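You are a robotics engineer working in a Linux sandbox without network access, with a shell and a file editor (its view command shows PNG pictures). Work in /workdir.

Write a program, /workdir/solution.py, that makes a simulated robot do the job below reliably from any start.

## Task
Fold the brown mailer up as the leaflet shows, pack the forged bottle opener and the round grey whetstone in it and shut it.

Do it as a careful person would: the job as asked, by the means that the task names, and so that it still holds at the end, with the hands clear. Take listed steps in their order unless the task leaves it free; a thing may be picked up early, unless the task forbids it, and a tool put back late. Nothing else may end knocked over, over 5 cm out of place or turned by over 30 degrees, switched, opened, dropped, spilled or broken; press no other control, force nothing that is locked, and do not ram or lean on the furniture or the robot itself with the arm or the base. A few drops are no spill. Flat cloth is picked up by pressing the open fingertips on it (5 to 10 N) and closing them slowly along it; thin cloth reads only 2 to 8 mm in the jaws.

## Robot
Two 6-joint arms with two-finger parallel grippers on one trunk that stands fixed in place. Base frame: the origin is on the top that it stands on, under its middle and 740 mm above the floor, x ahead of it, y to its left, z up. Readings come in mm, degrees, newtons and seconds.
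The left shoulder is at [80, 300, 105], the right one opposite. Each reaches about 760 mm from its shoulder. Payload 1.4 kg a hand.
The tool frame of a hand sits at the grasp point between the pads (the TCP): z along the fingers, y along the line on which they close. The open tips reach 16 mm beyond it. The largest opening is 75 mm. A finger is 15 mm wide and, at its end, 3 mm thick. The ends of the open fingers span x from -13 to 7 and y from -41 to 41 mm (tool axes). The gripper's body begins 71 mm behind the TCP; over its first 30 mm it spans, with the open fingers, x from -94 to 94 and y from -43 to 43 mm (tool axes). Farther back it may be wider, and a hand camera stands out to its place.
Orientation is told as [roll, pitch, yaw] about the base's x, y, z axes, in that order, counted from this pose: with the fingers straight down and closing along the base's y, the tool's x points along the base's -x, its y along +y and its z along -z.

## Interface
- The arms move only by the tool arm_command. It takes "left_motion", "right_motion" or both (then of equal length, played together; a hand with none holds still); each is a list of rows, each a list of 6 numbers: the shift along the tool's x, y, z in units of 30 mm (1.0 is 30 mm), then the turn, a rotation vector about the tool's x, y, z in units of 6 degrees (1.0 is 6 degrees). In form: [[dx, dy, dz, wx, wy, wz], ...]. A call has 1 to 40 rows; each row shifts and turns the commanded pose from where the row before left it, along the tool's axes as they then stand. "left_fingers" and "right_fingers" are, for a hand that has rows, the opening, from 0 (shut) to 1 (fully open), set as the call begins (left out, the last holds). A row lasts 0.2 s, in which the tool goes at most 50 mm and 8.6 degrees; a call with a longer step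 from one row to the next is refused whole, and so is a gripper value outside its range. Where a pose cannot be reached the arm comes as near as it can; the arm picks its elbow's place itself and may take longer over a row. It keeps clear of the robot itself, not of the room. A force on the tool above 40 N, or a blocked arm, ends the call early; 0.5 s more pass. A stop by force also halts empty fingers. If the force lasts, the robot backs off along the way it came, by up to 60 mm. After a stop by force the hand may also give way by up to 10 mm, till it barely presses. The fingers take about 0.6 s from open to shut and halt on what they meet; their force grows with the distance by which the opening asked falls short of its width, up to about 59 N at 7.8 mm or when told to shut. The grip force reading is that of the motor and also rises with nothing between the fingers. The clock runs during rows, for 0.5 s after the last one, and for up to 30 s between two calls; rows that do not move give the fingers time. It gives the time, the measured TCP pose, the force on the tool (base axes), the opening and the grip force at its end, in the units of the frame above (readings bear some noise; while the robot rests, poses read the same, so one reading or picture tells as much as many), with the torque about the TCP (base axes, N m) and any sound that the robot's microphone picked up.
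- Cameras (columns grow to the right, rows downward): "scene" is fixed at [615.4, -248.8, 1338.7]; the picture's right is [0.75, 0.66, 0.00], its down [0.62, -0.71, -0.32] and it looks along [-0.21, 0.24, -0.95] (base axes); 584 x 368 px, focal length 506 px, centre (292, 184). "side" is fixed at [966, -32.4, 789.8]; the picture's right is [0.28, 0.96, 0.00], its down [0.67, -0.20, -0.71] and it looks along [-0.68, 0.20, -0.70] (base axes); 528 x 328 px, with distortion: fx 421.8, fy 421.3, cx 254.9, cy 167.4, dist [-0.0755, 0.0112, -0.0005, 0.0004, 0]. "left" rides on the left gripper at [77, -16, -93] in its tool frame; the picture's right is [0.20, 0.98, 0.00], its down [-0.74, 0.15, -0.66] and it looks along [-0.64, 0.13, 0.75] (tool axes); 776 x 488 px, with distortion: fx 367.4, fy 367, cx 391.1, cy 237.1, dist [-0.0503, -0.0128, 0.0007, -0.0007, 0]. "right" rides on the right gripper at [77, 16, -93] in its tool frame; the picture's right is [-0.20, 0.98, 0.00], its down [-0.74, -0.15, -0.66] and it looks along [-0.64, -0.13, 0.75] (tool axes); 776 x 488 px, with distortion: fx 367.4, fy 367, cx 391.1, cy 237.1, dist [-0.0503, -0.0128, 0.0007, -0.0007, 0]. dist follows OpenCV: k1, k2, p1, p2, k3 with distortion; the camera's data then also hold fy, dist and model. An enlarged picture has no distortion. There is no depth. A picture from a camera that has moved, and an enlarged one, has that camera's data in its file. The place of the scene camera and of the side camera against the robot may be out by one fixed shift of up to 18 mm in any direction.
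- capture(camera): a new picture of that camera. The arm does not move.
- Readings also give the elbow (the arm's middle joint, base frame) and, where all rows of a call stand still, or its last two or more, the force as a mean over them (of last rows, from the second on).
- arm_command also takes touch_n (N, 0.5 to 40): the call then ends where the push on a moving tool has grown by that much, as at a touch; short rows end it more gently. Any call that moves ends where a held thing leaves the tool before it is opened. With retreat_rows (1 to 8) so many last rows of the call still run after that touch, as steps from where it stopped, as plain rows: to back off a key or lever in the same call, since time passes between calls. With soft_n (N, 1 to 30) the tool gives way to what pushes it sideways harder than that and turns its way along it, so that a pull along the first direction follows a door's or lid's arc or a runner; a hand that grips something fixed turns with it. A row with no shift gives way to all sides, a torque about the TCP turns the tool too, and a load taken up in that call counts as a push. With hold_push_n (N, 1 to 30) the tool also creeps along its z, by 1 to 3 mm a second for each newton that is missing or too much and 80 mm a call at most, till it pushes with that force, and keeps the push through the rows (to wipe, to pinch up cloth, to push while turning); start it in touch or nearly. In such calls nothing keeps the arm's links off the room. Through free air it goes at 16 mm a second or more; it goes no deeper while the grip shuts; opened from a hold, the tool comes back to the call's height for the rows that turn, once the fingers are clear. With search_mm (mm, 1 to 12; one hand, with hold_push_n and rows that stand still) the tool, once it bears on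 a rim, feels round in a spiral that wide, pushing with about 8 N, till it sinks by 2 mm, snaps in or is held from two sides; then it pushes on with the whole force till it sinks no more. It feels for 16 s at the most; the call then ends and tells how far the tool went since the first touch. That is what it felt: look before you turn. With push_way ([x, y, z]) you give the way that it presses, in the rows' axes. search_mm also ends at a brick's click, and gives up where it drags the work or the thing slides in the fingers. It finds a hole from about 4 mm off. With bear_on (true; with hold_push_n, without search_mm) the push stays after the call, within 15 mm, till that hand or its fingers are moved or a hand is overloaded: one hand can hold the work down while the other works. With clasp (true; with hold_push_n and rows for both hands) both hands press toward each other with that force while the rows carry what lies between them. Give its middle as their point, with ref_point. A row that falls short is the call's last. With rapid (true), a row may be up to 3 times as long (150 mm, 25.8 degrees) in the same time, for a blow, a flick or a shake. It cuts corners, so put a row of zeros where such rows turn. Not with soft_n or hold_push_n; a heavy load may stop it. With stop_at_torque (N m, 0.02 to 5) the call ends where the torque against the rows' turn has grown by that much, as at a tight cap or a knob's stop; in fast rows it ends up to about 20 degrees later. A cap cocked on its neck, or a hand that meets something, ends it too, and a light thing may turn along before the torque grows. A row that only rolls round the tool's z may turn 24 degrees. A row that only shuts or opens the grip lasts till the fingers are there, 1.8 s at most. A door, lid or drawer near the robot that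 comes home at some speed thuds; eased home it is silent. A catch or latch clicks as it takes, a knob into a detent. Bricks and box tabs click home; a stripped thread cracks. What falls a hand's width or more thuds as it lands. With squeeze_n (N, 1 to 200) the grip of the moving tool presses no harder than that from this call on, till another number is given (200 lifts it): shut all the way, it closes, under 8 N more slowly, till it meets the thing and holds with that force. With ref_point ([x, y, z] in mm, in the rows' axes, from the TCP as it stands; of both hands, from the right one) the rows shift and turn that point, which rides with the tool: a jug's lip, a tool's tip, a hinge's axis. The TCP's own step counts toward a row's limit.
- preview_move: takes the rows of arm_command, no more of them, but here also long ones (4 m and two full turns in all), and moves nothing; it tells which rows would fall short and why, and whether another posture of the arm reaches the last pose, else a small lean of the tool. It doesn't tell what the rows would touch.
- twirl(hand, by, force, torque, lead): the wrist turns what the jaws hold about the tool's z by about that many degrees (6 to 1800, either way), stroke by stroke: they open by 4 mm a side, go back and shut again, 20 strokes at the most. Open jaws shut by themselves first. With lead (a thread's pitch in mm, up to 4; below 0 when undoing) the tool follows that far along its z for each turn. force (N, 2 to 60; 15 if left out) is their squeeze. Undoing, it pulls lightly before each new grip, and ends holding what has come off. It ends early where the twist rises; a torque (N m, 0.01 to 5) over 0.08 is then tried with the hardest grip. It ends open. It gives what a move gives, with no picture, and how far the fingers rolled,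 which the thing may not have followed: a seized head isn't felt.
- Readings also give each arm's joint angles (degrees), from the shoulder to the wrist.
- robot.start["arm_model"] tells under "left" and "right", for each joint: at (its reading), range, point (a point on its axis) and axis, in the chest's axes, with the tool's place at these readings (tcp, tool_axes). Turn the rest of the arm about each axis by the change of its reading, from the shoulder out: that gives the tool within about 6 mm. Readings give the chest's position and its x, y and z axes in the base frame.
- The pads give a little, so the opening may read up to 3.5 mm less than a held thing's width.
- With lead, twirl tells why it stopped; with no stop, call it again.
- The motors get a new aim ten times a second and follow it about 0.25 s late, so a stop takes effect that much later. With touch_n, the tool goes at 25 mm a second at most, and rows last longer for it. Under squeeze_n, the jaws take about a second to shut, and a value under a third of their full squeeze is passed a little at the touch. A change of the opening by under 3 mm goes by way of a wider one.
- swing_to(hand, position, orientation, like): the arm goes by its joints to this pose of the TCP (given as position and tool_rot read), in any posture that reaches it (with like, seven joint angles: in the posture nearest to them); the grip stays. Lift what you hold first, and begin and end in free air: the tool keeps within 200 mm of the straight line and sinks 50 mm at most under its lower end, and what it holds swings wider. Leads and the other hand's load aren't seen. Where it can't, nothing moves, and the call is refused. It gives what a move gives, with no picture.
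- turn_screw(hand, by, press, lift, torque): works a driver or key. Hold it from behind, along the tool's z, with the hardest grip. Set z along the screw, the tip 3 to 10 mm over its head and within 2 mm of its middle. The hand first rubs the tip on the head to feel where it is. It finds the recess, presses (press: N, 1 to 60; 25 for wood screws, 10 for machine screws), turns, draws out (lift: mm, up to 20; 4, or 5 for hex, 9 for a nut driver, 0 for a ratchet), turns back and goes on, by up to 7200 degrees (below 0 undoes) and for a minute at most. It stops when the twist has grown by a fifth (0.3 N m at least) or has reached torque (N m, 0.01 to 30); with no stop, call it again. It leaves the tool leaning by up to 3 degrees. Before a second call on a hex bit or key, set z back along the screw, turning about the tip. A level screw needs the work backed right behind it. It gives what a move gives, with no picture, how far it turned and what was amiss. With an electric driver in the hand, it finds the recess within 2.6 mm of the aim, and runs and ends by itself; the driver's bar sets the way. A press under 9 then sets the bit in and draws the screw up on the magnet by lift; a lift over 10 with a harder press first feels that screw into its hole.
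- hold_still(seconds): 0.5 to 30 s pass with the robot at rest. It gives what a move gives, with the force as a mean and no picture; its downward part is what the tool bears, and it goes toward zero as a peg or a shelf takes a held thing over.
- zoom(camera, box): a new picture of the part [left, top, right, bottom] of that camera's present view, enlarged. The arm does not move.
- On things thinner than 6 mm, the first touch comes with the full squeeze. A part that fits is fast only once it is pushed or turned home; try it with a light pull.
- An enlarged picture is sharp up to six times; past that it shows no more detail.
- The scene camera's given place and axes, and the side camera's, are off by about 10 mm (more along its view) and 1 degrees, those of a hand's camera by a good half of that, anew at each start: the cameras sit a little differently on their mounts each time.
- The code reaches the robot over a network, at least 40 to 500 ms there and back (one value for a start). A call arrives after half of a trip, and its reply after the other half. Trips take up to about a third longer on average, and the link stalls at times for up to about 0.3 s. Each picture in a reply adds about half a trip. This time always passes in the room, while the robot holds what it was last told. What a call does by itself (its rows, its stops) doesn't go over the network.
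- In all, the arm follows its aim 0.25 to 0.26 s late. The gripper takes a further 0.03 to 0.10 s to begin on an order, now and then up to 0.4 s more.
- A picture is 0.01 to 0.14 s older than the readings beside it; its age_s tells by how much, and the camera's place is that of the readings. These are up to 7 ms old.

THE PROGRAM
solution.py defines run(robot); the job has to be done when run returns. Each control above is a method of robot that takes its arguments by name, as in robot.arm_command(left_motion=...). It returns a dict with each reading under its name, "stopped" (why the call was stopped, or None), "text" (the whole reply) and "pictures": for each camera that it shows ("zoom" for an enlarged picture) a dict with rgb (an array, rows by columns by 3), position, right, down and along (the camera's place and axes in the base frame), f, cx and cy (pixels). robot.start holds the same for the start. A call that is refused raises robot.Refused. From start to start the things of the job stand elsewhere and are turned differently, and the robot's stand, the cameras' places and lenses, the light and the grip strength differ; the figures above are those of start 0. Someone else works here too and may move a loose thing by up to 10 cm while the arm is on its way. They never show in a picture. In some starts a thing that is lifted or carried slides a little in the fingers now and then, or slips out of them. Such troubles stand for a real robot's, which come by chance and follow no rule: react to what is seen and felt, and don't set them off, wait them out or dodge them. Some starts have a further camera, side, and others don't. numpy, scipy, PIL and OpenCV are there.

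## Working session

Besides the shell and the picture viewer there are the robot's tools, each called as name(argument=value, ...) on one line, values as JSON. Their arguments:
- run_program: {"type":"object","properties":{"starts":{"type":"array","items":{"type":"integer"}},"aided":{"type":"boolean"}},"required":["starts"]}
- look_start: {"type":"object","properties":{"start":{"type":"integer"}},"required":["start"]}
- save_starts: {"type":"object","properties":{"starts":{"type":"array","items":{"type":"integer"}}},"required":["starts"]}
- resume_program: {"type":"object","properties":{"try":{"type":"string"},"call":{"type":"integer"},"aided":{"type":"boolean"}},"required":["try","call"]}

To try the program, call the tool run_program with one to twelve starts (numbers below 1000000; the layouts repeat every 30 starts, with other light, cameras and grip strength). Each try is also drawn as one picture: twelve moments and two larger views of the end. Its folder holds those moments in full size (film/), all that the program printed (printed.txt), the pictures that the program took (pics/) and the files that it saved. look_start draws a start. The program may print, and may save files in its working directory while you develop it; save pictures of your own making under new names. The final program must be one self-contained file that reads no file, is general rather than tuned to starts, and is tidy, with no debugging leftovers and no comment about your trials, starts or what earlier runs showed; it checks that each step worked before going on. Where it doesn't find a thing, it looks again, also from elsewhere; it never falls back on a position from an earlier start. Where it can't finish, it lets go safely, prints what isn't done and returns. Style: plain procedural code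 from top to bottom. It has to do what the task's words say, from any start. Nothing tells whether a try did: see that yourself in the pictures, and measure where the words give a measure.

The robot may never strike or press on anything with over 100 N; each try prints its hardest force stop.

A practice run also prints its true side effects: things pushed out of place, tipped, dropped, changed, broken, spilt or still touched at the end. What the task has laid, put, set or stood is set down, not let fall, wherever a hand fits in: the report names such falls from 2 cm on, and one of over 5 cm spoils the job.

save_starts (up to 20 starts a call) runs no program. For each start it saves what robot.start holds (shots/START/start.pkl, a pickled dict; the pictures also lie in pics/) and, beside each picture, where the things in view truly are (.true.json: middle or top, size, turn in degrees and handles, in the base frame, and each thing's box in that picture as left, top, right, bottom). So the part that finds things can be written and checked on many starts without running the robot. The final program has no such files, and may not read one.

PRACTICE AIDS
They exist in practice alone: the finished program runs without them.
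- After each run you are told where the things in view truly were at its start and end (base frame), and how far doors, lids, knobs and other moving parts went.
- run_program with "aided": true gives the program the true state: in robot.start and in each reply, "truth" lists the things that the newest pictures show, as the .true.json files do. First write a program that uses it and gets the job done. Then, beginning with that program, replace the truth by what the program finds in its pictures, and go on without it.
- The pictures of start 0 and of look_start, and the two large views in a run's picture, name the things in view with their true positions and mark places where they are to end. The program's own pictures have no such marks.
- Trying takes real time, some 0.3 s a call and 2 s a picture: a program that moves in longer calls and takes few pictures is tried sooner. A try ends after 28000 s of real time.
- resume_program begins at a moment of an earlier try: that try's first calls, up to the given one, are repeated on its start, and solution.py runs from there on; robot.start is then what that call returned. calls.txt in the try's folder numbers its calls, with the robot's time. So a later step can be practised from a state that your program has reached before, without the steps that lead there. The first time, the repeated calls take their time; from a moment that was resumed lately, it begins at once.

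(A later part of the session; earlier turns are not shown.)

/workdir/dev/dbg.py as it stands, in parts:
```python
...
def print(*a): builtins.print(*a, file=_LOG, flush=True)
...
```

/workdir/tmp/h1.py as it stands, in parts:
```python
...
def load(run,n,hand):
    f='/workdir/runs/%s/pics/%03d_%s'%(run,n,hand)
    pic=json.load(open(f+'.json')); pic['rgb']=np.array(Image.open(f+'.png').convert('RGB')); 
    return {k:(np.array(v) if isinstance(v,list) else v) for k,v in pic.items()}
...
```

```bash
cd /workdir && cat dev/build.py | head -40; grep -n "def say" -A12 dev/dbg.py; grep -n "def shot" -A12 dev/dbg.py; d=$(ls -d runs/079_* runs/078_* 2>/dev/null| head -1); echo $d; tail -32 $d/printed.txt | cut -c1-230
```

```text
"""build.py EXPERIMENT [RUN:CALL|RUN:MARK ...]: assembles a development solution.py"""
import sys,base64,zlib,os,pickle,glob,re
parts=['model','fit','arm','see']+[p for p in('find','job','fold','carry','pack','main') if os.path.exists(f'/workdir/dev/{p}.py')]+['dbg',sys.argv[1]]
s=''.join(open(f'/workdir/dev/{p}.py').read() for p in parts); B=[]
for a in sys.argv[2:]:
    r,c=a.split(':')
    for d in sorted(glob.glob(f'/workdir/runs/{int(r):03d}_*' if r.isdigit() else '/workdir/runs/'+r)):
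        m=[c] if c.isdigit() else re.findall(r'MARK %s (\d+)'%c,open(d+'/log.txt').read())
        if not m: continue
        L=[l for l in pickle.load(open(d+'/log.pkl','rb')) if l[0]<=int(m[-1])]; T={}
        for l in L:
            for t in l[2].get('truth') or []: T[t['name'].replace('brown mailer ','')]=dict(t,n=l[0])
        R=L[-1][3]['reply']; print(os.path.basename(d),'call',L[-1][0],L[-1][1])
        B.append((list(map(float,[*R['left_elbow'],*R['right_elbow'],*R['left_position'],*R['right_position']])),base64.b64encode(zlib.compress(pickle.dumps((L[-1][0],L[-1][3],T)))).decode()))
s+='\nBLOB=%r\n'%B
s+='''
def run(robot):
    try:
        if BLOB:
            R=robot.start; k=np.r_[R['left_elbow'],R['right_elbow'],R['left_position'],R['right_position']] if 'left_elbow' in R else 0
            restore(robot,min(BLOB,key=lambda b:np.abs(np.array(b[0])-k).sum())[1])
        else: begin(robot); _note(robot.start)
        trial()
    except Exception:
        import traceback; print(traceback.format_exc()[-700:])
    dump()
'''
open('/workdir/solution.py','w').write(s)
26:def say(tag='', *hands):
27-    out = [tag, '#%d' % _D['n'], 't%.0f' % state['reply']['time']]
28-    for h in hands:
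29-        p, r = hand_pose(h); out += [h[0].upper(), p.round().astype(int), 'w%.0f' % width(h), 'off', (p - hand_goal(h)).round().astype(int)]
30-    if 'brown mailer' in _D['truth']:
31-        b = _D['truth']['brown mailer']
32-        out += ['| box', true_box().astype(int), b['centre'][2], b['tilt'], ' '.join('%s%s=%.0f' % ('' if t['n'] == _D['n'] else '~', TN[k].replace('front ear', 'fe').replace('back ear', 'be'), t['now']) for k, t in _D['truth'].items() if k in TN and abs(t['now']) > 0.9)]
33-    print(*out)
34-def mark(name): _D['log'][-1][3] = snap(); print('MARK', name, _D['n']); dump()
35-def restore(robot, blob):
36-    _D['n'], s, _D['truth'] = pickle.loads(zlib.decompress(base64.b64decode(blob))); state.update({'clicks': 0, 'locked': set(), 'misses': dict.fromkeys(SIDE, 0), **s}); state['robot'] = robot
37-_look = look
38-def look(hand, *a, **k):
48:def shot(*a, **k): pass
49-def force(h):
50-    q = joints_now(h); dq = state['goal'][h] + state['extra'][h] - q
51-    return box_frame()[1].T @ np.linalg.lstsq(np.degrees(jacobian(h, q, TIP)[:3]).T[:5] / STIFFNESS[:5, None], np.radians(dq)[:5], rcond=None)[0]
52-def fine(t):
53-    F = true_folds()
54-    if 'top' + t in F: print('       ', ' '.join('%s=%.1f' % (k, F[k + t]) for k in ('outer', 'top', 'inner')), 'grip', state['reply'][HAND[1 if t == '+' else -1] + '_grip_force'], state['reply'][HAND[1 if t == '+' else -1] + '_width'])
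55-def things_true():
56-    return ' '.join('%s %s z%d t%d'%(k[-6:],np.r_[t['centre'][:2],t['yaw']].astype(int),t['centre'][2],t.get('tilt',0)) for k,t in _D['truth'].items() if k[-6:] in('opener','tstone'))
runs/078_start170
```

```bash
cd /workdir && for d in runs/078_* runs/080_* runs/081_*; do f=$d/log.txt; [ -f $f ] || f=$d/printed.txt; echo "== $d"; grep -B1 "^free" $f | grep -v '^--' | tail -4 | sed -E 's/.*(lid=[-0-9]+\([0-9]+\) tuck=.*)/  fit \1/; s/^free.*\| box/  true/' | cut -c1-250 | sed -E 's/true.*(back=[0-9]+).*(lid=[0-9]+).*/true \1 \2/' | tr '\n' ' '; echo; done 2>&1 | head -80
```

```text
== runs/078_start170
   look left 860 good 453 0.68 chg [-0.6  0.9 -0.8  1.7  2.8 -2.7] box [248.2   8.2 -89.2] dq [0.5 0.1 0.4 0.7 1.5 1.4] back=71(0) lid=-0(4)   true [255   7 -88] 2.0 0 front=43 back=71    look right 864 good 557 0.56 chg [-0.1  0.4 -0.3 -2.7 -6.3  1.4] box [251.8   8.  -88.5] dq [ 0.1 -0.7  1.8 -0.3  1.6  5. ] front=43(1) back=71(0)   true [255   7 -88] 2.0 0 front=43 back=71 
== runs/078_start171
   look right 180 good 627 0.61 chg [ 0.1  0.1  0.1 -2.6 -3.9  1.5] box [251.4   5.6 -89. ] dq [-0.6  0.6 -0.1  0.9 -1.4 -0.2] front=45(1) back=70(0)   true [253   5 -89] 2.0 0 front=44 back=71    look right 485 good 570 0.87 chg [ 0.8 -0.2  0.1  5.6  8.2  2.3] box [244.3  -2.8 -88.6] dq [-1.4  0.7 -1.4  1.9 -1.5 -1.3] lid=90(0)   true back=91 lid=91 
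== runs/078_start172
   look right 180 good 531 0.54 chg [-0.2  0.7 -0.8 -4.6 -3.1  3.9] box [254.7   6.7 -89.7] dq [ 2.1 -0.4  0.7 -4.3  2.5 -1.8] front=43(1) back=71(0)   true [249   5 -91] 2.0 0 back=71 front=42    look right 485 good 460 0.74 chg [ 0.  -0.7  0.3  4.9  2.3  5. ] box [247.3   2.7 -91.1] dq [ 1.2 -0.1 -1.  -2.2  1.5 -2.9] lid=88(0)   true back=91 lid=88 
== runs/078_start173
   look left 170 good 484 0.67 chg [-0.8  0.2 -0.2  0.3 -0.3 -2.8] box [249.9   5.3 -89.7] dq [ 0.9  0.2  0.1 -0.5  3.   0.1] back=71(1) lid=-0(4)   true [248   3 -89] 2.0 0 front=42 back=70    look right 174 good 533 0.56 chg [ 0.   0.4 -0.1 -1.2 -3.1  2.9] box [252.1   6.2 -89.3] dq [ 0.3  0.7  0.5 -1.6 -0.   0.6] front=43(1) back=70(0)   true [248   3 -89] 2.0 0 front=42 back=70 
== runs/078_start174
   look right 180 good 624 0.60 chg [ 0.5  0.3 -0.7 -2.9 -5.6  1.2] box [253.    6.7 -88.6] dq [ 2.9 -0.1  0.  -2.   1.9  1.7] front=42(1) back=71(0)   true [256  -1 -91] 2.0 0 front=42 back=71    look right 485 good 500 0.76 chg [-0.1  0.1  0.5  6.1  5.   1.6] box [237.3  -4.7 -88.3] dq [ 2.3  0.4 -1.4 -0.3  0.5  0.5] lid=90(0)   true back=91 lid=91 
== runs/078_start177
   look right 180 good 659 0.64 chg [-0.   0.2 -0.4 -2.6 -5.4  1.4] box [252.2   4.6 -89.2] dq [ 1.4  0.5 -0.1 -1.4 -0.1  0.5] front=45(1) back=71(0)   true [253  -2 -90] 2.0 0 front=44 back=71    look right 485 good 525 0.81 chg [0.2 0.3 0.2 7.  8.4 1.3] box [236.1  -1.2 -92.2] dq [ 0.1  0.4 -1.1  0.2 -1.6 -0.9] lid=90(0)   true back=91 lid=91 
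== runs/078_start180
   look right 171 good 536 0.53 chg [-0.   0.4 -0.5 -2.1 -1.6  2.2] box [253.7   6.3 -89.2] dq [ 2.8 -0.6  0.8 -2.8  4.6  2.7] front=44(1) back=71(1)   true [251   5 -90] 2.0 0 back=71 front=43    look right 476 good 442 0.76 chg [-1.2 -0.5 -0.5  7.4  7.2  4.7] box [244.6   3.7 -92.8] dq [ 1.  -0.8 -0.3 -0.3  3.1  1.4] lid=85(1)   true [249   2 -94] 2.0 0 wing+=94 ~tuck=91 ~lid=88 be+=90 ~back=91 outer+=90 top+=93 inner+=87 wing-=91 fe-=89 ~front=89 be-=90 outer-=90 top-=94 inner-=86 fe+=89 
== runs/078_start182
   look right 181 good 543 0.57 chg [-0.2  0.2 -1.6 -2.7 -6.   2. ] box [258.9   4.9 -88.5] dq [1.3 0.2 0.7 1.4 4.  5.7] front=45(1) back=71(0)   true [267   5 -88] 2.0 0 back=71 front=44    look right 541 good 495 0.79 chg [-0.1 -0.7  1.3  1.9 13.6  3. ] box [228.5   0.6 -87.6] dq [ 1.1 -0.2 -0.2  3.1  3.7  5.2] lid=85(0)   true back=91 lid=91 
== runs/078_start184

== runs/078_start192
   look right 180 good 566 0.58 chg [-0.2 -0.  -0.5 -2.1 -4.4  2.4] box [252.8   5.4 -89.3] dq [-1.6  0.5  0.5  1.4 -0.6  1.8] front=46(1) back=71(0)   true [252   9 -87] 2.0 0 front=44 back=71    look right 492 good 517 0.83 chg [ 1.  -0.7 -0.1  7.4  8.7  4.7] box [238.6  -0.8 -92.5] dq [-2.8  0.7 -1.   2.4 -1.2 -0.8] lid=92(1)   true back=91 lid=88 
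== runs/078_start194

== runs/078_start196
   look right 181 good 604 0.61 chg [-0.2  0.4 -0.6 -2.7 -4.5  2.3] box [250.5   8.1 -88.4] dq [ 0.7 -0.1  0.5 -2.5  1.5  1.5] front=45(1) back=70(1)   true [243   7 -88] 2.0 0 front=44 back=71    look right 520 good 552 0.80 chg [ 0.5 -0.3  0.3  7.3  7.   2.6] box [242.1   1.2 -90.4] dq [-0.1  0.1 -0.9 -1.2  0.9  0. ] lid=89(0)   true back=91 lid=88 
== runs/080_start200

== runs/080_start203

== runs/080_start210

== runs/080_start212

== runs/080_start213

== runs/080_start214

== runs/080_start217

== runs/080_start218

== runs/080_start220

== runs/080_start224

== runs/080_start229

== runs/081_start130
   look right 183 good 622 0.57 chg [-0.1 -0.2 -0.4 -0.3 -4.2  0.8] box [253.2   4.  -89.7] dq [-1.6  0.4  0.3  0.9 -1.1  0.7] front=46(1) back=73(0)   true [251   7 -88] 2.0 0 front=45 back=71   fit lid=86(1) tuck=90(1) back=95(0)   true back=91 lid=86 
== runs/081_start133
   look left 228 good 407 0.67 chg [ 0.4 -0.  -0.3 -3.6 -6.1 -0.1] box [258.6   0.  -89.8] dq [ 0.4 -0.3  1.  -1.1  0.4 -1.4] back=71(0) lid=-1(3)   true [262   1 -88] 2.0 0 back=71 front=44    look right 232 good 691 0.61 chg [-0.   0.5 -0.4 -2.7 -3.   0.9] box [260.5  -0.8 -89.4] dq [-0.5  0.6  0.8  0.3  0.8 -0.2] front=45(1) back=71(0)   true [262   1 -88] 2.0 0 back=71 front=44 
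== runs/081_start180
   look right 165 good 541 0.54 chg [ 0.1  0.6 -0.2 -1.4 -3.3  2.1] box [250.    5.3 -88.9] dq [ 2.6 -0.4  0.6 -2.9  4.4  2.6] front=44(1) back=70(0)   true [247   3 -90] 2.0 0 back=70 front=43   fit lid=89(1) tuck=87(1) back=92(0)   true [243  -3 -94] 2.0 0 wing+=92 ~tuck=45 ~lid=86 be+=90 ~back=91 outer+=90 top+=91 inner+=88 wing-=93 fe-=90 ~front=91 be-=90 outer-=90 top-=93 inner-=86 fe+=90 
== runs/081_start182
   look right 183 good 521 0.55 chg [ 0.   0.1 -0.9 -3.7 -5.2  2. ] box [252.3   8.9 -88.3] dq [1.6 0.3 0.7 1.5 4.1 5.6] front=44(1) back=72(0)   true [261   7 -88] 2.0 0 back=72 front=44   fit lid=89(1) tuck=87(1) back=91(0)   true back=91 lid=91 
== runs/081_start200
   look right 194 good 533 0.53 chg [ 0.1  0.4 -0.5 -4.3 -3.2  3.1] box [253.4   6.9 -88.3] dq [ 0.6 -0.1  1.   0.3  2.3  5.3] front=44(1) back=71(1)   true [256   5 -88] 2.0 0 front=43 back=71   fit lid=89(1) tuck=86(1) back=91(0)   true [244   0 -88] 2.0 0 fe-=89 wing-=91 ~front=87 outer-=90 top-=93 be-=90 inner-=86 ~tuck=88 fe+=89 ~lid=91 ~back=91 outer+=90 be+=90 top+=93 inner+=86 wing+=92 
== runs/081_start217
   look right 215 good 569 0.55 chg [ 0.3  0.3 -0.5 -0.9 -4.2  2.3] box [255.7   7.8 -88.6] dq [-1.3 -0.3  1.3  0.2 -2.4 -1.3] front=44(1) back=71(0)   true [257   9 -88] 2.0 0 front=44 back=71   fit lid=86(1) tuck=89(1) back=91(0)   true back=91 lid=88 
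== runs/081_start220
   look right 191 good 553 0.56 chg [-0.1  0.1 -0.4  0.1 -4.3  1.7] box [251.3   6.4 -88.8] dq [-1.5  0.2  0.4  0.8 -0.5  1.3] front=45(1) back=71(0)   true [249  10 -87] 2.0 0 front=44 back=70   fit lid=86(1) tuck=89(1) back=92(0)   true back=91 lid=88 
== runs/081_start230
   look right 174 good 532 0.57 chg [-0.2  0.3 -0.1 -0.5 -3.9  2.7] box [251.5   6.4 -89. ] dq [ 0.1 -0.4  1.2  0.5  1.5  4.9] front=44(1) back=71(0)   true [255   7 -88] 2.0 0 front=43 back=71   fit lid=90(1) tuck=85(1) back=90(0)   true [245  -2 -91] 2.0 0 fe-=89 wing-=90 ~front=87 outer-=90 top-=93 be-=90 inner-=86 ~tuck=88 fe+=89 ~lid=91 ~back=91 be+=90 outer+=90 wing+=89 top+=93 inner+=87 
== runs/081_start231
   look right 183 good 691 0.63 chg [-0.2  0.3 -0.5 -0.6 -5.6  0.5] box [252.4   4.9 -89. ] dq [-0.8 -0.3  1.  -0.4 -1.8 -0.1] front=45(1) back=71(0)   true [253   3 -89] 2.0 0 front=45 back=71   fit lid=86(1) tuck=88(1) back=91(0)   true back=91 lid=88 
== runs/081_start232
   look left 207 good 495 0.69 chg [-0.4  0.7  0.2  0.9  2.1 -2.5] box [248.7   7.3 -90.2] dq [-0.2  0.3  0.1 -0.6  0.8 -0.5] back=71(1) lid=-1(3)   true [246   6 -90] 2.0 0 back=71 front=44    look right 211 good 614 0.61 chg [ 0.7  0.6 -0.7 -4.9 -6.1  0.5] box [253.2   5.1 -89.2] dq [ 2.   0.3  0.3 -3.3  3.2 -2.1] front=44(1) back=71(0)   true [246   6 -90] 2.0 0 back=71 front=44 
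== runs/081_start233
   look right 202 good 509 0.55 chg [ 0.4  0.3 -0.2 -5.9 -5.5  1.3] box [251.7   5.1 -89.7] dq [ 0.4  0.   1.3 -2.3 -0.4  0.1] front=43(1) back=72(1)   true [248   2 -90] 2.0 0 front=44 back=71   fit lid=87(1) tuck=88(1) back=92(0)   true [244  -3 -93] 2.0 0 fe-=89 ~tuck=88 ~front=88 fe+=89 outer-=90 top-=93 ~lid=91 inner-=86 wing-=93 wing+=95 be+=90 ~back=91 outer+=90 top+=92 inner+=87 be-=90 
== runs/081_start97
   look right 180 good 594 0.56 chg [ 0.  -0.  -1.3 -1.  -7.   2.4] box [258.5   8.3 -89.7] dq [-1.4  0.4  0.4  1.2 -2.8 -1.8] front=44(1) back=71(0)   true [260   9 -89] 2.0 0 front=43 back=71 wing-=1   fit lid=86(1) tuck=89(1) back=92(0)   true back=91 lid=88 
```

```bash
cd /workdir && for d in runs/07[0-8]_* runs/080_* runs/081_*; do f=$d/log.txt; [ -f $f ] || f=$d/printed.txt; if grep -q "does not look shut" $f 2>/dev/null; then echo "== $d $(grep -c 'does not look shut' $f) $(tail -1 $f | cut -c1-80)"; fi; done; f=$(grep -l "does not look shut" runs/081_*/log.txt runs/080_*/log.txt runs/078_*/log.txt 2>/dev/null | head -1); echo $f; grep -E "^(pinch|lid |opened|free|Trouble)|look.*tuck=" $f | tail -50 | sed -E 's/ (fe|be|outer|top|inner)[+-]=[-0-9]+//g; s/ ~(fe|be|outer|top|inner)[+-]=[-0-9]+//g' | cut -c1-230
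```

```text
== runs/080_start217 1 The mailer is folded, packed and shut.
== runs/080_start220 4 Not done: shut the lid.
```

```bash
cd /workdir && for d in 081_start220 081_start217 081_start180 081_start130; do echo == $d; grep -E "^(pinch|lid |opened|Trouble)|look.*tuck=" runs/$d/log.txt | tail -22 | sed -E 's/ ~?(fe|be|outer|top|inner|wing)[+-]=[-0-9]+//g; s/good.*dq \[[^]]*\]//; s/\| box \[[^]]*\]//' | cut -c1-150; done; grep -n "misses" dev/{head,model,fit,arm,see,find,job,fold,carry,pack,main}.py | cut -c1-220; sed -n 118,140p dev/pack.py
```

```text
== 081_start220
   look left 471  back=92(1) lid=2(1) tuck=67(1)
   look left 473  back=92(1) lid=2(1) tuck=67(1)
   look right 474  back=93(1) lid=3(2) tuck=67(1)
pinch #486 t906 R [ -1 -28 107] w61 off [-1  2  1]  2.0 0 front=89 tuck=77 back=91 lid=50
pinch #487 t907 R [  1 -26 105] w52 off [ 1 -1  1]  2.0 0 front=89 tuck=85 back=91 lid=52
pinch #488 t908 R [  1 -25 102] w44 off [ 1 -3  1]  2.0 0 front=89 tuck=94 back=91 lid=54
pinch #489 t909 R [  1 -24 102] w38 off [ 1 -5  0]  2.0 0 front=89 tuck=99 back=91 lid=55
pinch #490 t910 R [  1 -21 102] w30 off [ 1 -6  1]  2.0 0 front=89 tuck=113 back=91 lid=55
lid 58 #491 t911 R [  1 -22  99] w31 off [ 1 -1  6]  2.0 0 front=89 tuck=114 back=91 lid=57
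lid 65 #492 t913 R [  1 -26  89] w36 off [ 1 -1  3]  2.0 0 front=89 tuck=105 back=91 lid=64
lid 71 #494 t915 R [  1 -30  78] w32 off [ 1 -2 -2]  2.0 0 front=89 tuck=101 back=91 lid=75
lid 76 #495 t916 R [  1 -32  69] w32 off [ 1 -2 -6]  2.0 0 front=89 tuck=96 back=91 lid=83
opened #496 t917 R [  2 -33  68] w37 off [ 2  1 -6]  2.0 0 front=89 tuck=95 back=91 lid=84
opened #497 t918 R [  4 -35  67] w44 off [ 4  2 -7]  2.0 0 front=89 tuck=94 back=91 lid=86
opened #498 t919 R [  4 -39  65] w52 off [ 4  2 -7]  2.0 0 front=89 tuck=93 back=91 lid=87
opened #499 t920 R [  6 -46  64] w61 off [ 6  1 -7]  2.0 0 front=89 tuck=92 back=91 lid=88
opened #500 t921 R [  7 -51  62] w70 off [ 7  0 -7]  2.0 0 front=89 tuck=91 back=91 lid=88
lid 85 4 #502 t926 R [  8 -51  59] w70 off [ 8  0 -2]  2.0 0 front=89 tuck=91 back=91 lid=88
lid 90 4 #503 t927 R [  8 -51  57] w70 off [8 0 3]  2.0 0 front=89 tuck=91 back=91 lid=88
lid 90 8 #504 t928 R [  8 -52  56] w70 off [8 0 2]  2.0 0 front=89 tuck=91 back=91 lid=88
   look left 509  lid=89(1) tuck=90(9) back=90(0)
   look right 510  lid=86(1) tuck=89(1) back=92(0)
== 081_start217
   look left 517  back=91(1) lid=2(1) tuck=67(1)
   look left 519  back=92(1) lid=2(1) tuck=67(1)
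   look right 520  back=91(1) lid=6(1) tuck=65(1)
pinch #532 t1028 R [  2 -29 106] w61 off [2 1 0]  2.0 0 front=89 back=91 tuck=75 lid=52
pinch #533 t1029 R [  3 -26 103] w50 off [ 3 -1  0]  2.0 0 front=89 back=91 tuck=84 lid=54
pinch #534 t1030 R [  3 -26 101] w44 off [ 3 -4 -1]  2.0 0 front=89 back=91 tuck=88 lid=56
pinch #535 t1031 R [  3 -25 100] w36 off [ 3 -6 -1]  2.0 0 front=89 back=91 tuck=97 lid=58
pinch #536 t1032 R [  3 -23 100] w31 off [ 3 -8 -1]  2.0 0 front=89 back=91 tuck=106 lid=58
lid 58 #537 t1033 R [  3 -24  95] w31 off [ 3 -3  2]  2.0 0 front=89 back=91 tuck=109 lid=61
lid 65 #538 t1035 R [  2 -27  87] w35 off [ 2 -2  1]  2.0 0 front=89 back=91 tuck=104 lid=66
lid 71 #539 t1036 R [  3 -31  72] w33 off [ 3 -2 -8]  2.0 0 front=89 back=91 tuck=98 lid=80
lid 76 #540 t1037 R [  3 -31  70] w33 off [ 3 -1 -5]  2.0 0 front=89 back=91 tuck=97 lid=82
opened #541 t1039 R [  3 -33  67] w36 off [ 3  1 -7]  2.0 0 front=89 back=91 tuck=94 lid=85
opened #542 t1040 R [  5 -35  66] w45 off [ 5  3 -8]  2.0 0 front=89 back=91 tuck=93 lid=86
opened #543 t1041 R [  5 -40  64] w52 off [ 5  2 -9]  2.0 0 front=89 back=91 tuck=91 lid=88
opened #544 t1042 R [  6 -46  64] w61 off [ 6  1 -7]  2.0 0 front=89 back=91 tuck=91 lid=88
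opened #545 t1043 R [  8 -53  62] w70 off [ 8 -2 -7]  2.0 0 front=89 back=91 tuck=91 lid=88
lid 85 4 #547 t1047 R [  8 -52  59] w70 off [ 8 -1 -2]  2.0 0 front=89 back=91 tuck=91 lid=88
lid 90 4 #548 t1048 R [  8 -52  57] w70 off [8 0 3]  2.0 0 front=89 back=91 tuck=91 lid=88
lid 90 8 #549 t1049 R [  8 -53  56] w70 off [ 8 -1  2]  2.0 0 front=89 back=91 tuck=91 lid=88
   look left 554  lid=86(1) tuck=88(1) back=91(0)
   look right 555  lid=86(1) tuck=89(1) back=91(0)
== 081_start180
   look left 444  back=92(1) lid=2(1) tuck=64(1)
   look left 446  back=92(1) lid=2(1) tuck=67(1)
   look right 447  back=92(1) lid=4(1) tuck=67(1)
pinch #459 t872 R [  1 -29 106] w60 off [1 1 1]  2.0 0 tuck=71 lid=52 back=91 front=91
pinch #460 t873 R [  1 -28 104] w58 off [ 1 -2  0]  2.0 0 tuck=80 lid=52 back=91 front=91
pinch #461 t874 R [  1 -27 102] w44 off [ 1 -5  0]  2.0 0 tuck=86 lid=56 back=91 front=91
pinch #462 t876 R [  1 -26 101] w39 off [ 1 -7  0]  2.0 0 tuck=90 lid=58 back=91 front=91
pinch #463 t877 R [  1 -24 100] w32 off [ 1 -8 -1]  2.0 0 tuck=104 lid=58 back=91 front=91
lid 58 #464 t878 R [  0 -27  96] w31 off [ 0 -6  3]  2.0 0 tuck=98 lid=62 back=91 front=91
lid 65 #465 t879 R [  0 -30  88] w32 off [ 0 -5  2]  2.0 0 tuck=93 lid=68 back=91 front=91
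lid 71 #466 t880 R [  0 -34  75] w32 off [ 0 -6 -5]  2.0 0 tuck=79 lid=78 back=91 front=91
lid 76 #467 t881 R [  1 -35  70] w32 off [ 1 -4 -6]  2.0 0 tuck=67 lid=84 back=91 front=91
opened #468 t882 R [  1 -34  69] w36 off [ 1 -1 -5]  2.0 0 tuck=65 lid=84 back=91 front=91
opened #469 t883 R [  2 -36  69] w44 off [ 2  1 -5]  2.0 0 tuck=64 lid=84 back=91 front=91
opened #470 t884 R [  2 -41  68] w52 off [ 2  1 -5]  2.0 0 tuck=63 lid=85 back=91 front=91
opened #471 t886 R [  2 -45  68] w61 off [ 2  1 -3]  2.0 0 tuck=61 lid=85 back=91 front=91
opened #472 t887 R [  4 -50  66] w70 off [ 4  1 -3]  2.0 0 tuck=61 lid=85 back=91 front=91
lid 85 4 #474 t891 R [  4 -50  62] w70 off [4 2 2]  2.0 0 tuck=61 lid=85 back=91 front=91
lid 90 4 #475 t892 R [  4 -49  60] w70 off [4 3 6]  2.0 0 tuck=53 lid=86 back=91 front=91
lid 90 8 #476 t893 R [  5 -48  59] w70 off [5 3 5]  2.0 0 tuck=50 lid=86 back=91 front=91
   look left 481  lid=89(1) tuck=86(1) back=92(1)
   look right 482  lid=89(1) tuck=87(1) back=92(0)
== 081_start130
   look left 469  back=92(1) lid=4(1) tuck=61(1)
   look left 471  back=92(1) lid=4(1) tuck=61(1)
   look right 472  back=91(1) lid=8(1) tuck=59(1)
pinch #484 t962 R [  1 -31 105] w60 off [ 1 -1  0]  2.0 0 front=87 tuck=67 back=91 lid=54
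pinch #485 t963 R [  2 -29 103] w54 off [ 2 -3 -1]  2.0 0 front=87 tuck=74 back=91 lid=55
pinch #486 t964 R [  3 -26 101] w44 off [ 3 -4  0]  2.0 0 front=87 tuck=84 back=91 lid=56
pinch #487 t965 R [  2 -27 101] w39 off [ 2 -8 -1]  2.0 0 front=87 tuck=86 back=91 lid=58
pinch #488 t966 R [  3 -26 100] w30 off [  3 -11  -1]  2.0 0 front=87 tuck=95 back=91 lid=59
lid 58 #489 t968 R [  2 -29  91] w35 off [ 2 -8 -2]  2.0 0 front=87 tuck=88 back=91 lid=64
lid 65 #490 t969 R [  2 -33  86] w32 off [ 2 -8  0]  2.0 0 front=87 tuck=82 back=91 lid=70
lid 71 #491 t971 R [  2 -37  73] w32 off [ 2 -8 -7]  2.0 0 front=87 tuck=66 back=91 lid=80
lid 76 #492 t972 R [  3 -36  70] w32 off [ 3 -6 -5]  2.0 0 front=87 tuck=57 back=91 lid=82
opened #493 t973 R [  3 -37  69] w37 off [ 3 -3 -5]  2.0 0 front=87 tuck=54 back=91 lid=83
opened #494 t974 R [  2 -38  69] w44 off [ 2 -1 -5]  2.0 0 front=87 tuck=52 back=91 lid=83
opened #495 t975 R [  1 -43  68] w52 off [ 1 -1 -4]  2.0 0 front=87 tuck=50 back=91 lid=84
opened #496 t976 R [  1 -46  68] w61 off [ 1  1 -3]  2.0 0 front=87 tuck=48 back=91 lid=84
opened #497 t978 R [  3 -50  67] w70 off [ 3  1 -2]  2.0 0 front=87 tuck=48 back=91 lid=83
lid 85 4 #499 t982 R [  3 -50  62] w70 off [3 2 2]  2.0 0 front=87 tuck=48 back=91 lid=84
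lid 90 4 #500 t983 R [  3 -50  60] w70 off [3 2 5]  2.0 0 front=87 tuck=42 back=91 lid=85
lid 90 8 #501 t985 R [  3 -49  58] w70 off [3 2 4]  2.0 0 front=87 tuck=36 back=91 lid=86
   look left 506  lid=88(1) tuck=87(1) back=92(0)
   look right 507  lid=86(1) tuck=90(1) back=95(0)
dev/see.py:134:    state["not at"], state["ring side"], state["misses"] = {OPENER: [], STONE: []}, 1, dict.fromkeys(SIDE, 0)
dev/carry.py:137:    return distance / 100 + 40 * (hand not in state["calibrated"]) + 30 * state["misses"][hand]
dev/carry.py:194:            state["misses"][hand] += 1
dev/carry.py:213:        state["misses"][hand] += 1
dev/carry.py:219:        state["misses"][hand] += 1
dev/carry.py:237:    first = 3 * state["misses"][hand] % max(len(ways[:25]), 1)
dev/carry.py:352:                state["misses"] = dict.fromkeys(SIDE, 0)
dev/carry.py:355:            state["misses"][hand] += 1
    axes, place = spin(X, lean) @ posed(s, 30, 0, 0), on_panel("lid", {"lid": angle}, 0, 181.3)[0]
    return pose(place + up * UP, axes, TIP + Y * np.sign(axes[1, 1]) * opening / 2, pinch * Y - force * UP)


def tuck_in(s):
    """Presses the lid down and pinches the tuck in behind the front wall, while the other hand backs the tray."""
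    hand, helper = HAND[s], HAND[-s]

    def backing(force=0.0, off=0.0):
        return pose([5 * s, 59 + off, 42], posed(-s, 50, 8, 12), push=-force * Y)

    lid, tuck = fold("lid"), fold("tuck"); say("over", hand)
    gap = np.interp(tuck, (50, 62, 78), (24, 28, 31.5))
    move(hand, [astride(s, lid, tuck, 0, up) for up in (25, 6)], step=12); shot("astride", (500, -200, 300), (0, 0, 100))
    state["folds"]["back"] = 90
    for angle in np.linspace(lid, 50, 6):
        move(hand, [astride(s, angle, tuck + 8, 2.5)], step=6)
    way = [pose([-190 * s, 70, 110], posed(-s, 45, 0, 25)), pose([-90 * s, 85, 60], backing()[1]), backing(0, 14)]; say("half", hand)
    move(helper, way, 0, step=25, turn=8)
    move(helper, [backing()], step=5); say("backed", helper)
    move(hand, [on_lid(s, 50, -6, 72, up=8)], 72, rest=1)
    move(hand, [on_lid(s, 50, -6, 72)], step=5); say("wide", hand); shot("wide", (500, -200, 300), (0, 0, 100))
    for t in (0.3, 0.5, 0.7, 0.85, 1):
```

```bash
cd /workdir && python3 - <<'E'
from PIL import Image, ImageDraw
import glob
R=['081_start180','081_start130','082_start238','081_start220']
W=Image.new('RGB',(4*480,2*480))
for i,r in enumerate(R):
    for j,h in enumerate(('left','right')):
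        f=sorted(glob.glob(f'runs/{r}/pics/*_{h}.png'), key=lambda p:int(p.split('/')[-1].split('_')[0]))[-1]
        im=Image.open(f).convert('RGB')
        c=im.crop((60,50,300,290) if h=='left' else (490,40,730,280)).resize((480,480),Image.LANCZOS)
        ImageDraw.Draw(c).text((4,4),f'{r} {f.split("/")[-1]}',fill=(255,0,0))
        W.paste(c,(i*480,j*480))
W.save('/tmp/cmp.png')
E
grep -E "tuck" runs/081_start180/log.txt | tail -3 | cut -c1-400; python3 - <<'E'
import pickle
for r in ('081_start180','081_start130','081_start220'):
    L=pickle.load(open(f'/workdir/runs/{r}/log.pkl','rb'))
    T={}
    for l in L:
        for t in l[2].get('truth') or []: T[t['name']]=(l[0],t)
    for k,(n,t) in T.items():
        if 'tuck' in k or k.endswith('lid') or 'wing' in k or k.endswith('front wall'): print(r,n,k,{a:b for a,b in t.items() if a in('centre','now','size','tilt','range','yaw')})
E
```

```text
   look right 482 good 474 0.71 chg [ 0.3 -0.2 -0.9  5.5  6.8  0.9] box [243.3  -3.3 -91.9] dq [ 1.1 -0.6 -0.2 -1.2  3.3  1. ] lid=89(1) tuck=87(1) back=92(0)
free #482 t920 R [192   0  97] w0 off [ 1 -1  1] | box [243  -3 -94] 2.0 0 wing+=92 ~tuck=45 ~lid=86 be+=90 ~back=91 outer+=90 top+=91 inner+=88 wing-=93 fe-=90 ~front=91 be-=90 outer-=90 top-=93 inner-=86 fe+=90
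DONE shut the lid #482 t920 | box [243  -3 -94] 2.0 0 wing+=92 ~tuck=45 ~lid=86 be+=90 ~back=91 outer+=90 top+=91 inner+=88 wing-=93 fe-=90 ~front=91 be-=90 outer-=90 top-=93 inner-=86 fe+=90
081_start180 482 brown mailer right lid wing {'centre': [234.0, -89.0, 73.0], 'now': 92.0}
081_start180 477 brown mailer tuck flap {'centre': [173.0, 1.0, 47.0], 'now': 45.3}
081_start180 477 brown mailer lid {'centre': [243.0, -3.0, 63.0], 'now': 86.4}
081_start180 482 brown mailer left lid wing {'centre': [245.0, 83.0, 73.0], 'now': 92.8}
081_start180 477 brown mailer front wall {'centre': [191.0, 0.0, 31.0], 'now': 91.3}
081_start130 502 brown mailer front wall {'centre': [186.0, 6.0, 31.0], 'now': 87.3}
081_start130 507 brown mailer right lid wing {'centre': [236.0, -81.0, 73.0], 'now': 92.5}
081_start130 507 brown mailer left lid wing {'centre': [237.0, 90.0, 73.0], 'now': 95.0}
081_start130 502 brown mailer tuck flap {'centre': [167.0, 6.0, 53.0], 'now': 32.7}
081_start130 502 brown mailer lid {'centre': [240.0, 5.0, 63.0], 'now': 85.8}
081_start220 505 brown mailer front wall {'centre': [188.0, 7.0, 31.0], 'now': 88.9}
081_start220 510 brown mailer right lid wing {'centre': [242.0, -78.0, 39.0], 'now': 93.4}
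081_start220 510 brown mailer left lid wing {'centre': [240.0, 93.0, 39.0], 'now': 92.5}
081_start220 505 brown mailer tuck flap {'centre': [191.0, 7.0, 35.0], 'now': 91.1}
081_start220 505 brown mailer lid {'centre': [241.0, 7.0, 61.0], 'now': 88.5}
```

View /tmp/cmp.png

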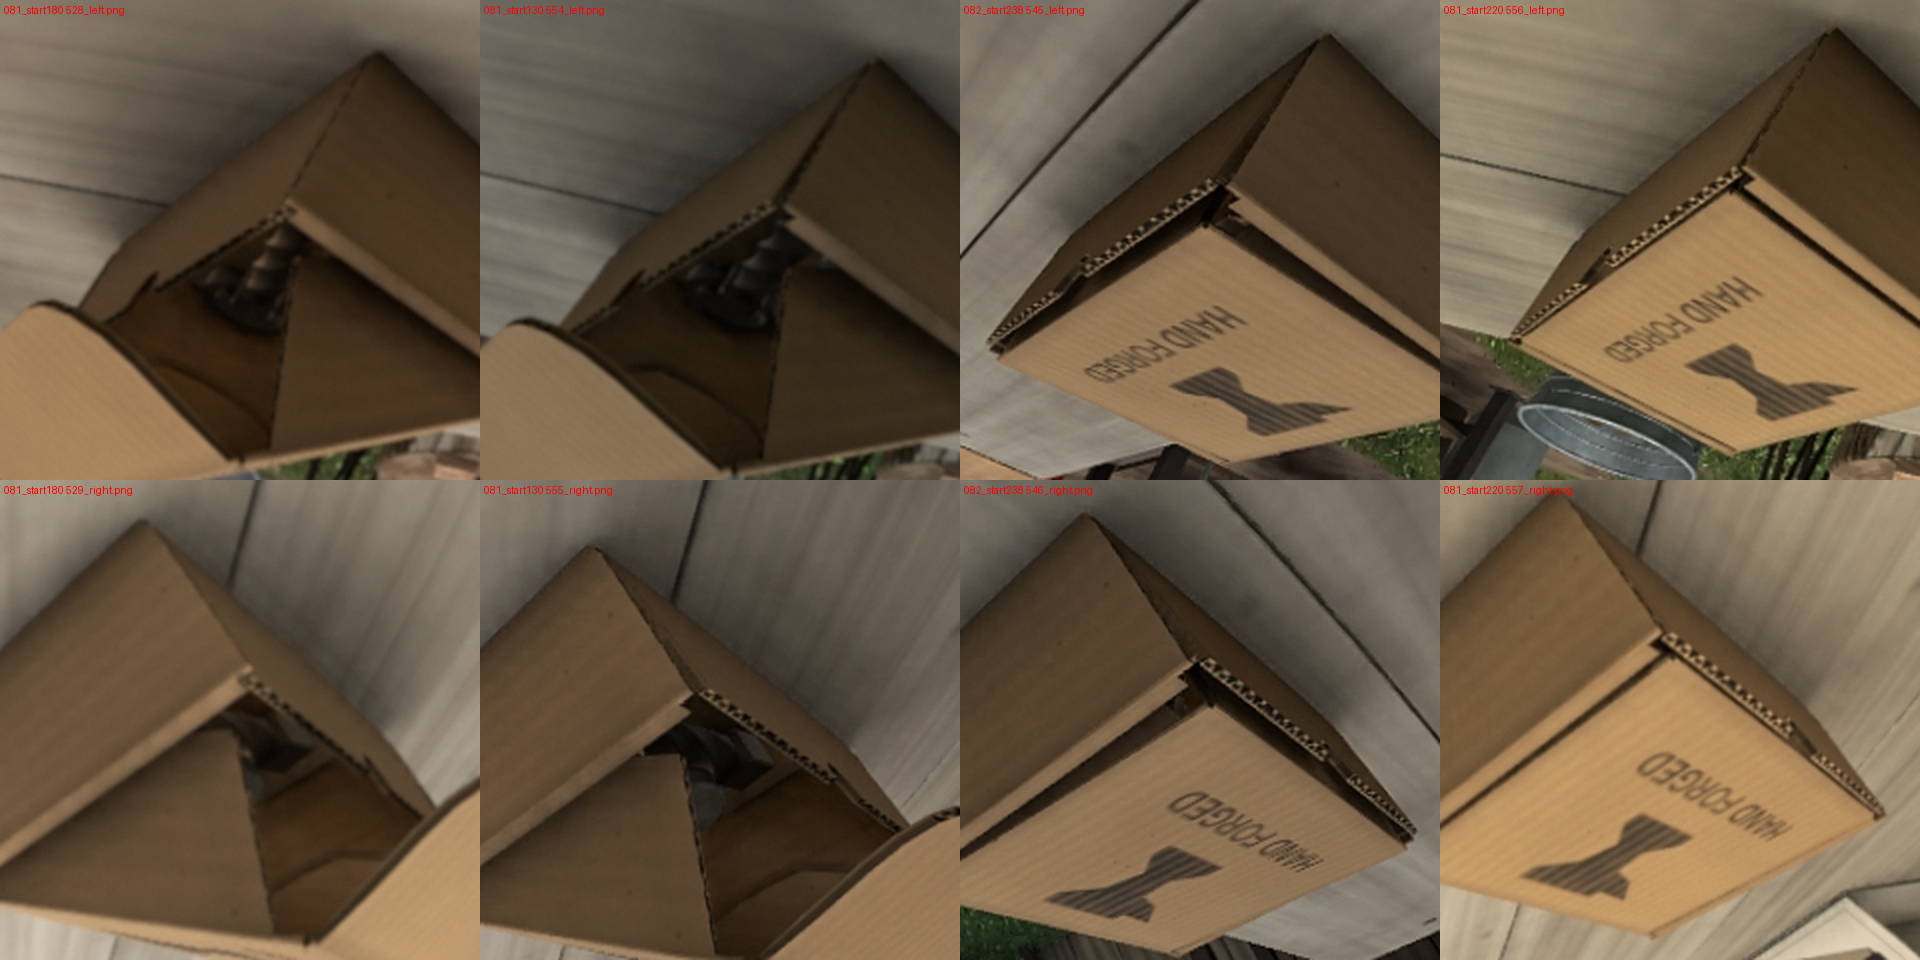

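```bash
cd /workdir && grep MARK runs/081_start130/log.txt | tail -3; grep MARK runs/081_start180/log.txt | tail -2; ls -t dev/e*.py | head -3; cat $(ls -t dev/e*.py | head -1); sed -n '/^def pose(/,/^def /p;/^def move(/,/^def /p;/^def hand_goal(/,/^def /p' solution.py; grep -n "STIFFNESS =" solution.py; sed -n 1,25p dev/dbg.py | cut -c1-200; grep -E "^(over|half|wide|backed)" runs/081_start{130,180,220}/log.txt | cut -c1-90
```

```text
MARK s16 444
MARK s17 469
MARK s18 507
MARK s17 444
MARK s18 482
dev/e39.py
dev/e38.py
dev/e37.py
def trial():
    name=OPENER
    for hand in ('right',):
        ways=grasps(name,hand)[:70]
        for opening in (75,40):
            grip(hand,opening)
            ok=[]
            for i,g in enumerate(ways):
                st=stance_for(state['things'][name],g)
                if way_is_clear(hand,[on_table(overlook(name,hand,st,0))]+descent(st,6)): ok.append(i)
            print(hand,opening,ok,_time.time()%1000)
        g=ways[17]; st=stance_for(state['things'][name],g); way_is_clear(hand,[on_table(overlook(name,hand,st,0))]+descent(st,6)); print(_D['log'][-1][2]['text'][:600])
def pose(place, axes, point=TIP, push=(0, 0, 0)):
    """A waypoint in the box's frame: that point of the tool at that place, pushing with that force."""
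    return np.array(place, float), axes, np.array(point, float), np.array(push, float)


def pointing(z, x):
def move(hand, waypoints, opening=None, step=20, turn=6, rest=0, **options):
    """Moves one hand along straight lines; step and turn are those of a row of 0.2 s."""
    play({hand: trace(hand, waypoints, step, turn)}, None if opening is None else {hand: opening}, rest, **options)


def swing(goals, fingers=None):
def hand_goal(hand):
    """Where the fingertips were last sent, in the box's frame."""
    place, axes = forward(hand, state["goal"][hand] + offsets(hand))
    return to_box(place + axes @ TIP)


def wrapped(degrees):
280:STIFFNESS = np.array([80, 80, 80, 10, 10, 10]) * 1e3


# ---- development only ----
import os, builtins, pickle, copy, base64, zlib, time as _time
np.set_printoptions(precision=1, suppress=True, linewidth=220)
_LOG = open('log.txt', 'w'); _D = {'n': 0, 'log': [], 'truth': {}, 'looks': 0}
def print(*a): builtins.print(*a, file=_LOG, flush=True)
def _note(r):
    for t in r.get('truth') or []: _D['truth'][t['name'].replace('brown mailer ', '')] = dict(t, n=_D['n'])
_call = call
def call(name, **a):
    r = _call(name, **a); _D['n'] += 1; _note(r)
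    rem = [l for l in r['text'].split('\n') if l and not l.startswith(('stops so far', 'time', 'left_', 'right_', 'chest', 'left joints', 'right joints'))] if name == 'arm_command' else []
    if rem: print('   REMARK', _D['n'], rem)
    _D['log'].append([_D['n'], name, {k: v for k, v in r.items() if k != 'pictures'}, snap()])
    if len(_D['log']) % 10 == 0: dump()
    return r
def snap(): return copy.deepcopy({k: v for k, v in state.items() if k != 'robot'} | {'reply': {k: v for k, v in state['reply'].items() if k not in ('pictures', 'truth', 'arm_model')}})
def dump(): pickle.dump(_D['log'], open('log.pkl', 'wb'))
TN = {'front wall': 'front', 'back wall': 'back', 'lid': 'lid', 'tuck flap': 'tuck'}
for _s, _t in (('right', '+'), ('left', '-')):
    for _a, _b in (('outer wall', 'outer'), ('wall top', 'top'), ('inner wall', 'inner'), ('front ear', 'front ear'), ('back ear', 'back ear'), ('lid wing', 'wing')):
        TN[_s + ' ' + _a] = _b + _t
def true_folds(): return {TN[k]: t['now'] for k, t in _D['truth'].items() if k in TN}
def true_box(): b = _D['truth']['brown mailer']; return np.array([*b['centre'][:2], b['yaw']])
runs/081_start130/log.txt:over #171 t302 R [ 24 111 129] w2 off [ -1 -11   9] | box [273  
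runs/081_start130/log.txt:over #172 t303 R [ 25 136 118] w2 off [ 0 -7 13] | box [284   2 
runs/081_start130/log.txt:over #173 t304 R [ 24 157  94] w2 off [-1 -2  7] | box [291   2 
runs/081_start130/log.txt:over #174 t305 R [ 24 162  90] w2 off [-1 -4 14] | box [293   2 
runs/081_start130/log.txt:over #185 t356 R [14 -4 38] w40 off [-2 -5  2] | box [251   7 -8
runs/081_start130/log.txt:over #233 t491 R [93 -1 55] w60 off [7 1 4] L [-43 -52  26] w2 o
runs/081_start130/log.txt:over #282 t574 L [-90  -1  51] w60 off [-4  1  1] R [ 40 -51  29
runs/081_start130/log.txt:over #348 t690 L [ 18 -11 107] w17 off [-3  0 -7] | box [250  13
runs/081_start130/log.txt:over #373 t734 L [-38   3 102] w54 off [ 0  0 -4] | box [252   6
runs/081_start130/log.txt:over #449 t892 R [129  12 210] w34 off [-1 -1 -3] | box [246   8
runs/081_start130/log.txt:over #472 t940 R [ 91  16 204] w22 off [ 0  0 -3] | box [242   6
runs/081_start130/log.txt:half #479 t953 R [ -2 -34 124] w22 off [-2 -7  4] | box [242   6
runs/081_start130/log.txt:backed #481 t958 L [ 7 66 44] w0 off [2 7 2] | box [242   6 -91]
runs/081_start130/log.txt:wide #483 t960 R [  1 -37 112] w72 off [ 1 -2  2] | box [242   6
runs/081_start180/log.txt:over #153 t258 R [ 26 114 123] w4 off [ 1 -8  4] | box [268   0 
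runs/081_start180/log.txt:over #154 t259 R [ 25 140 110] w4 off [ 0 -3  5] | box [282  -1 
runs/081_start180/log.txt:over #155 t260 R [ 25 159  92] w3 off [0 1 5] | box [292  -1 -92
runs/081_start180/log.txt:over #156 t261 R [ 25 166  86] w4 off [ 0  0 10] | box [294  -1 
runs/081_start180/log.txt:over #167 t311 R [15 -3 37] w40 off [-1 -4  1] | box [248   3 -9
runs/081_start180/log.txt:over #215 t438 R [91 -3 54] w60 off [ 5 -1  4] L [-40 -55  27] w
runs/081_start180/log.txt:over #265 t519 L [-87   0  53] w60 off [-1  2  3] R [ 43 -50  27
runs/081_start180/log.txt:over #323 t616 L [18 -9 98] w17 off [-3 -1 -6] | box [250   3 -9
runs/081_start180/log.txt:over #348 t655 L [-39   1  95] w54 off [-1 -2 -4] | box [252  -1
runs/081_start180/log.txt:over #424 t806 R [127  10 210] w34 off [ 0 -1 -3] | box [251  -1
runs/081_start180/log.txt:over #447 t852 R [ 97  19 205] w22 off [ 0  1 -2] | box [246  -3
runs/081_start180/log.txt:half #454 t864 R [ -2 -23 122] w22 off [-2  3  3] | box [246  -3
runs/081_start180/log.txt:backed #456 t868 L [ 6 64 44] w0 off [1 5 2] | box [246  -3 -94]
runs/081_start180/log.txt:wide #458 t871 R [  1 -30 110] w72 off [1 6 0] | box [246  -3 -9
runs/081_start220/log.txt:over #179 t292 R [ 24 112 125] w4 off [ -1 -10   6] | box [270  
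runs/081_start220/log.txt:over #180 t293 R [ 23 139 113] w4 off [-2 -4  9] | box [283   8 
runs/081_start220/log.txt:over #181 t294 R [ 24 156  93] w4 off [-1 -3  5] | box [289   7 
runs/081_start220/log.txt:over #182 t295 R [ 24 161  88] w4 off [-1 -5 11] | box [290   7 
runs/081_start220/log.txt:over #193 t344 R [14 -4 38] w40 off [-2 -5  2] | box [249  10 -8
runs/081_start220/log.txt:over #241 t472 R [93 -3 52] w60 off [ 7 -1  2] L [-40 -53  26] w
runs/081_start220/log.txt:over #290 t550 L [-87  -1  51] w60 off [-1  1  1] R [ 41 -52  29
runs/081_start220/log.txt:over #349 t647 L [ 16 -14  97] w17 off [-5 -2 -7] | box [248  13
runs/081_start220/log.txt:over #374 t689 L [-40   0 101] w54 off [-2 -3 -4] | box [248  13
runs/081_start220/log.txt:over #451 t839 R [124   9 211] w34 off [ 0  1 -4] | box [247   9
runs/081_start220/log.txt:over #474 t886 R [ 92  11 203] w22 off [-1  0 -2] | box [245   8
runs/081_start220/log.txt:half #481 t898 R [ -2 -24 123] w22 off [-2  2  4] | box [245   8
runs/081_start220/log.txt:backed #483 t902 L [ 5 64 41] w0 off [ 0  5 -1] | box [245   8 -
runs/081_start220/log.txt:wide #485 t904 R [ -1 -28 110] w73 off [-1  7  0] | box [245   8
```

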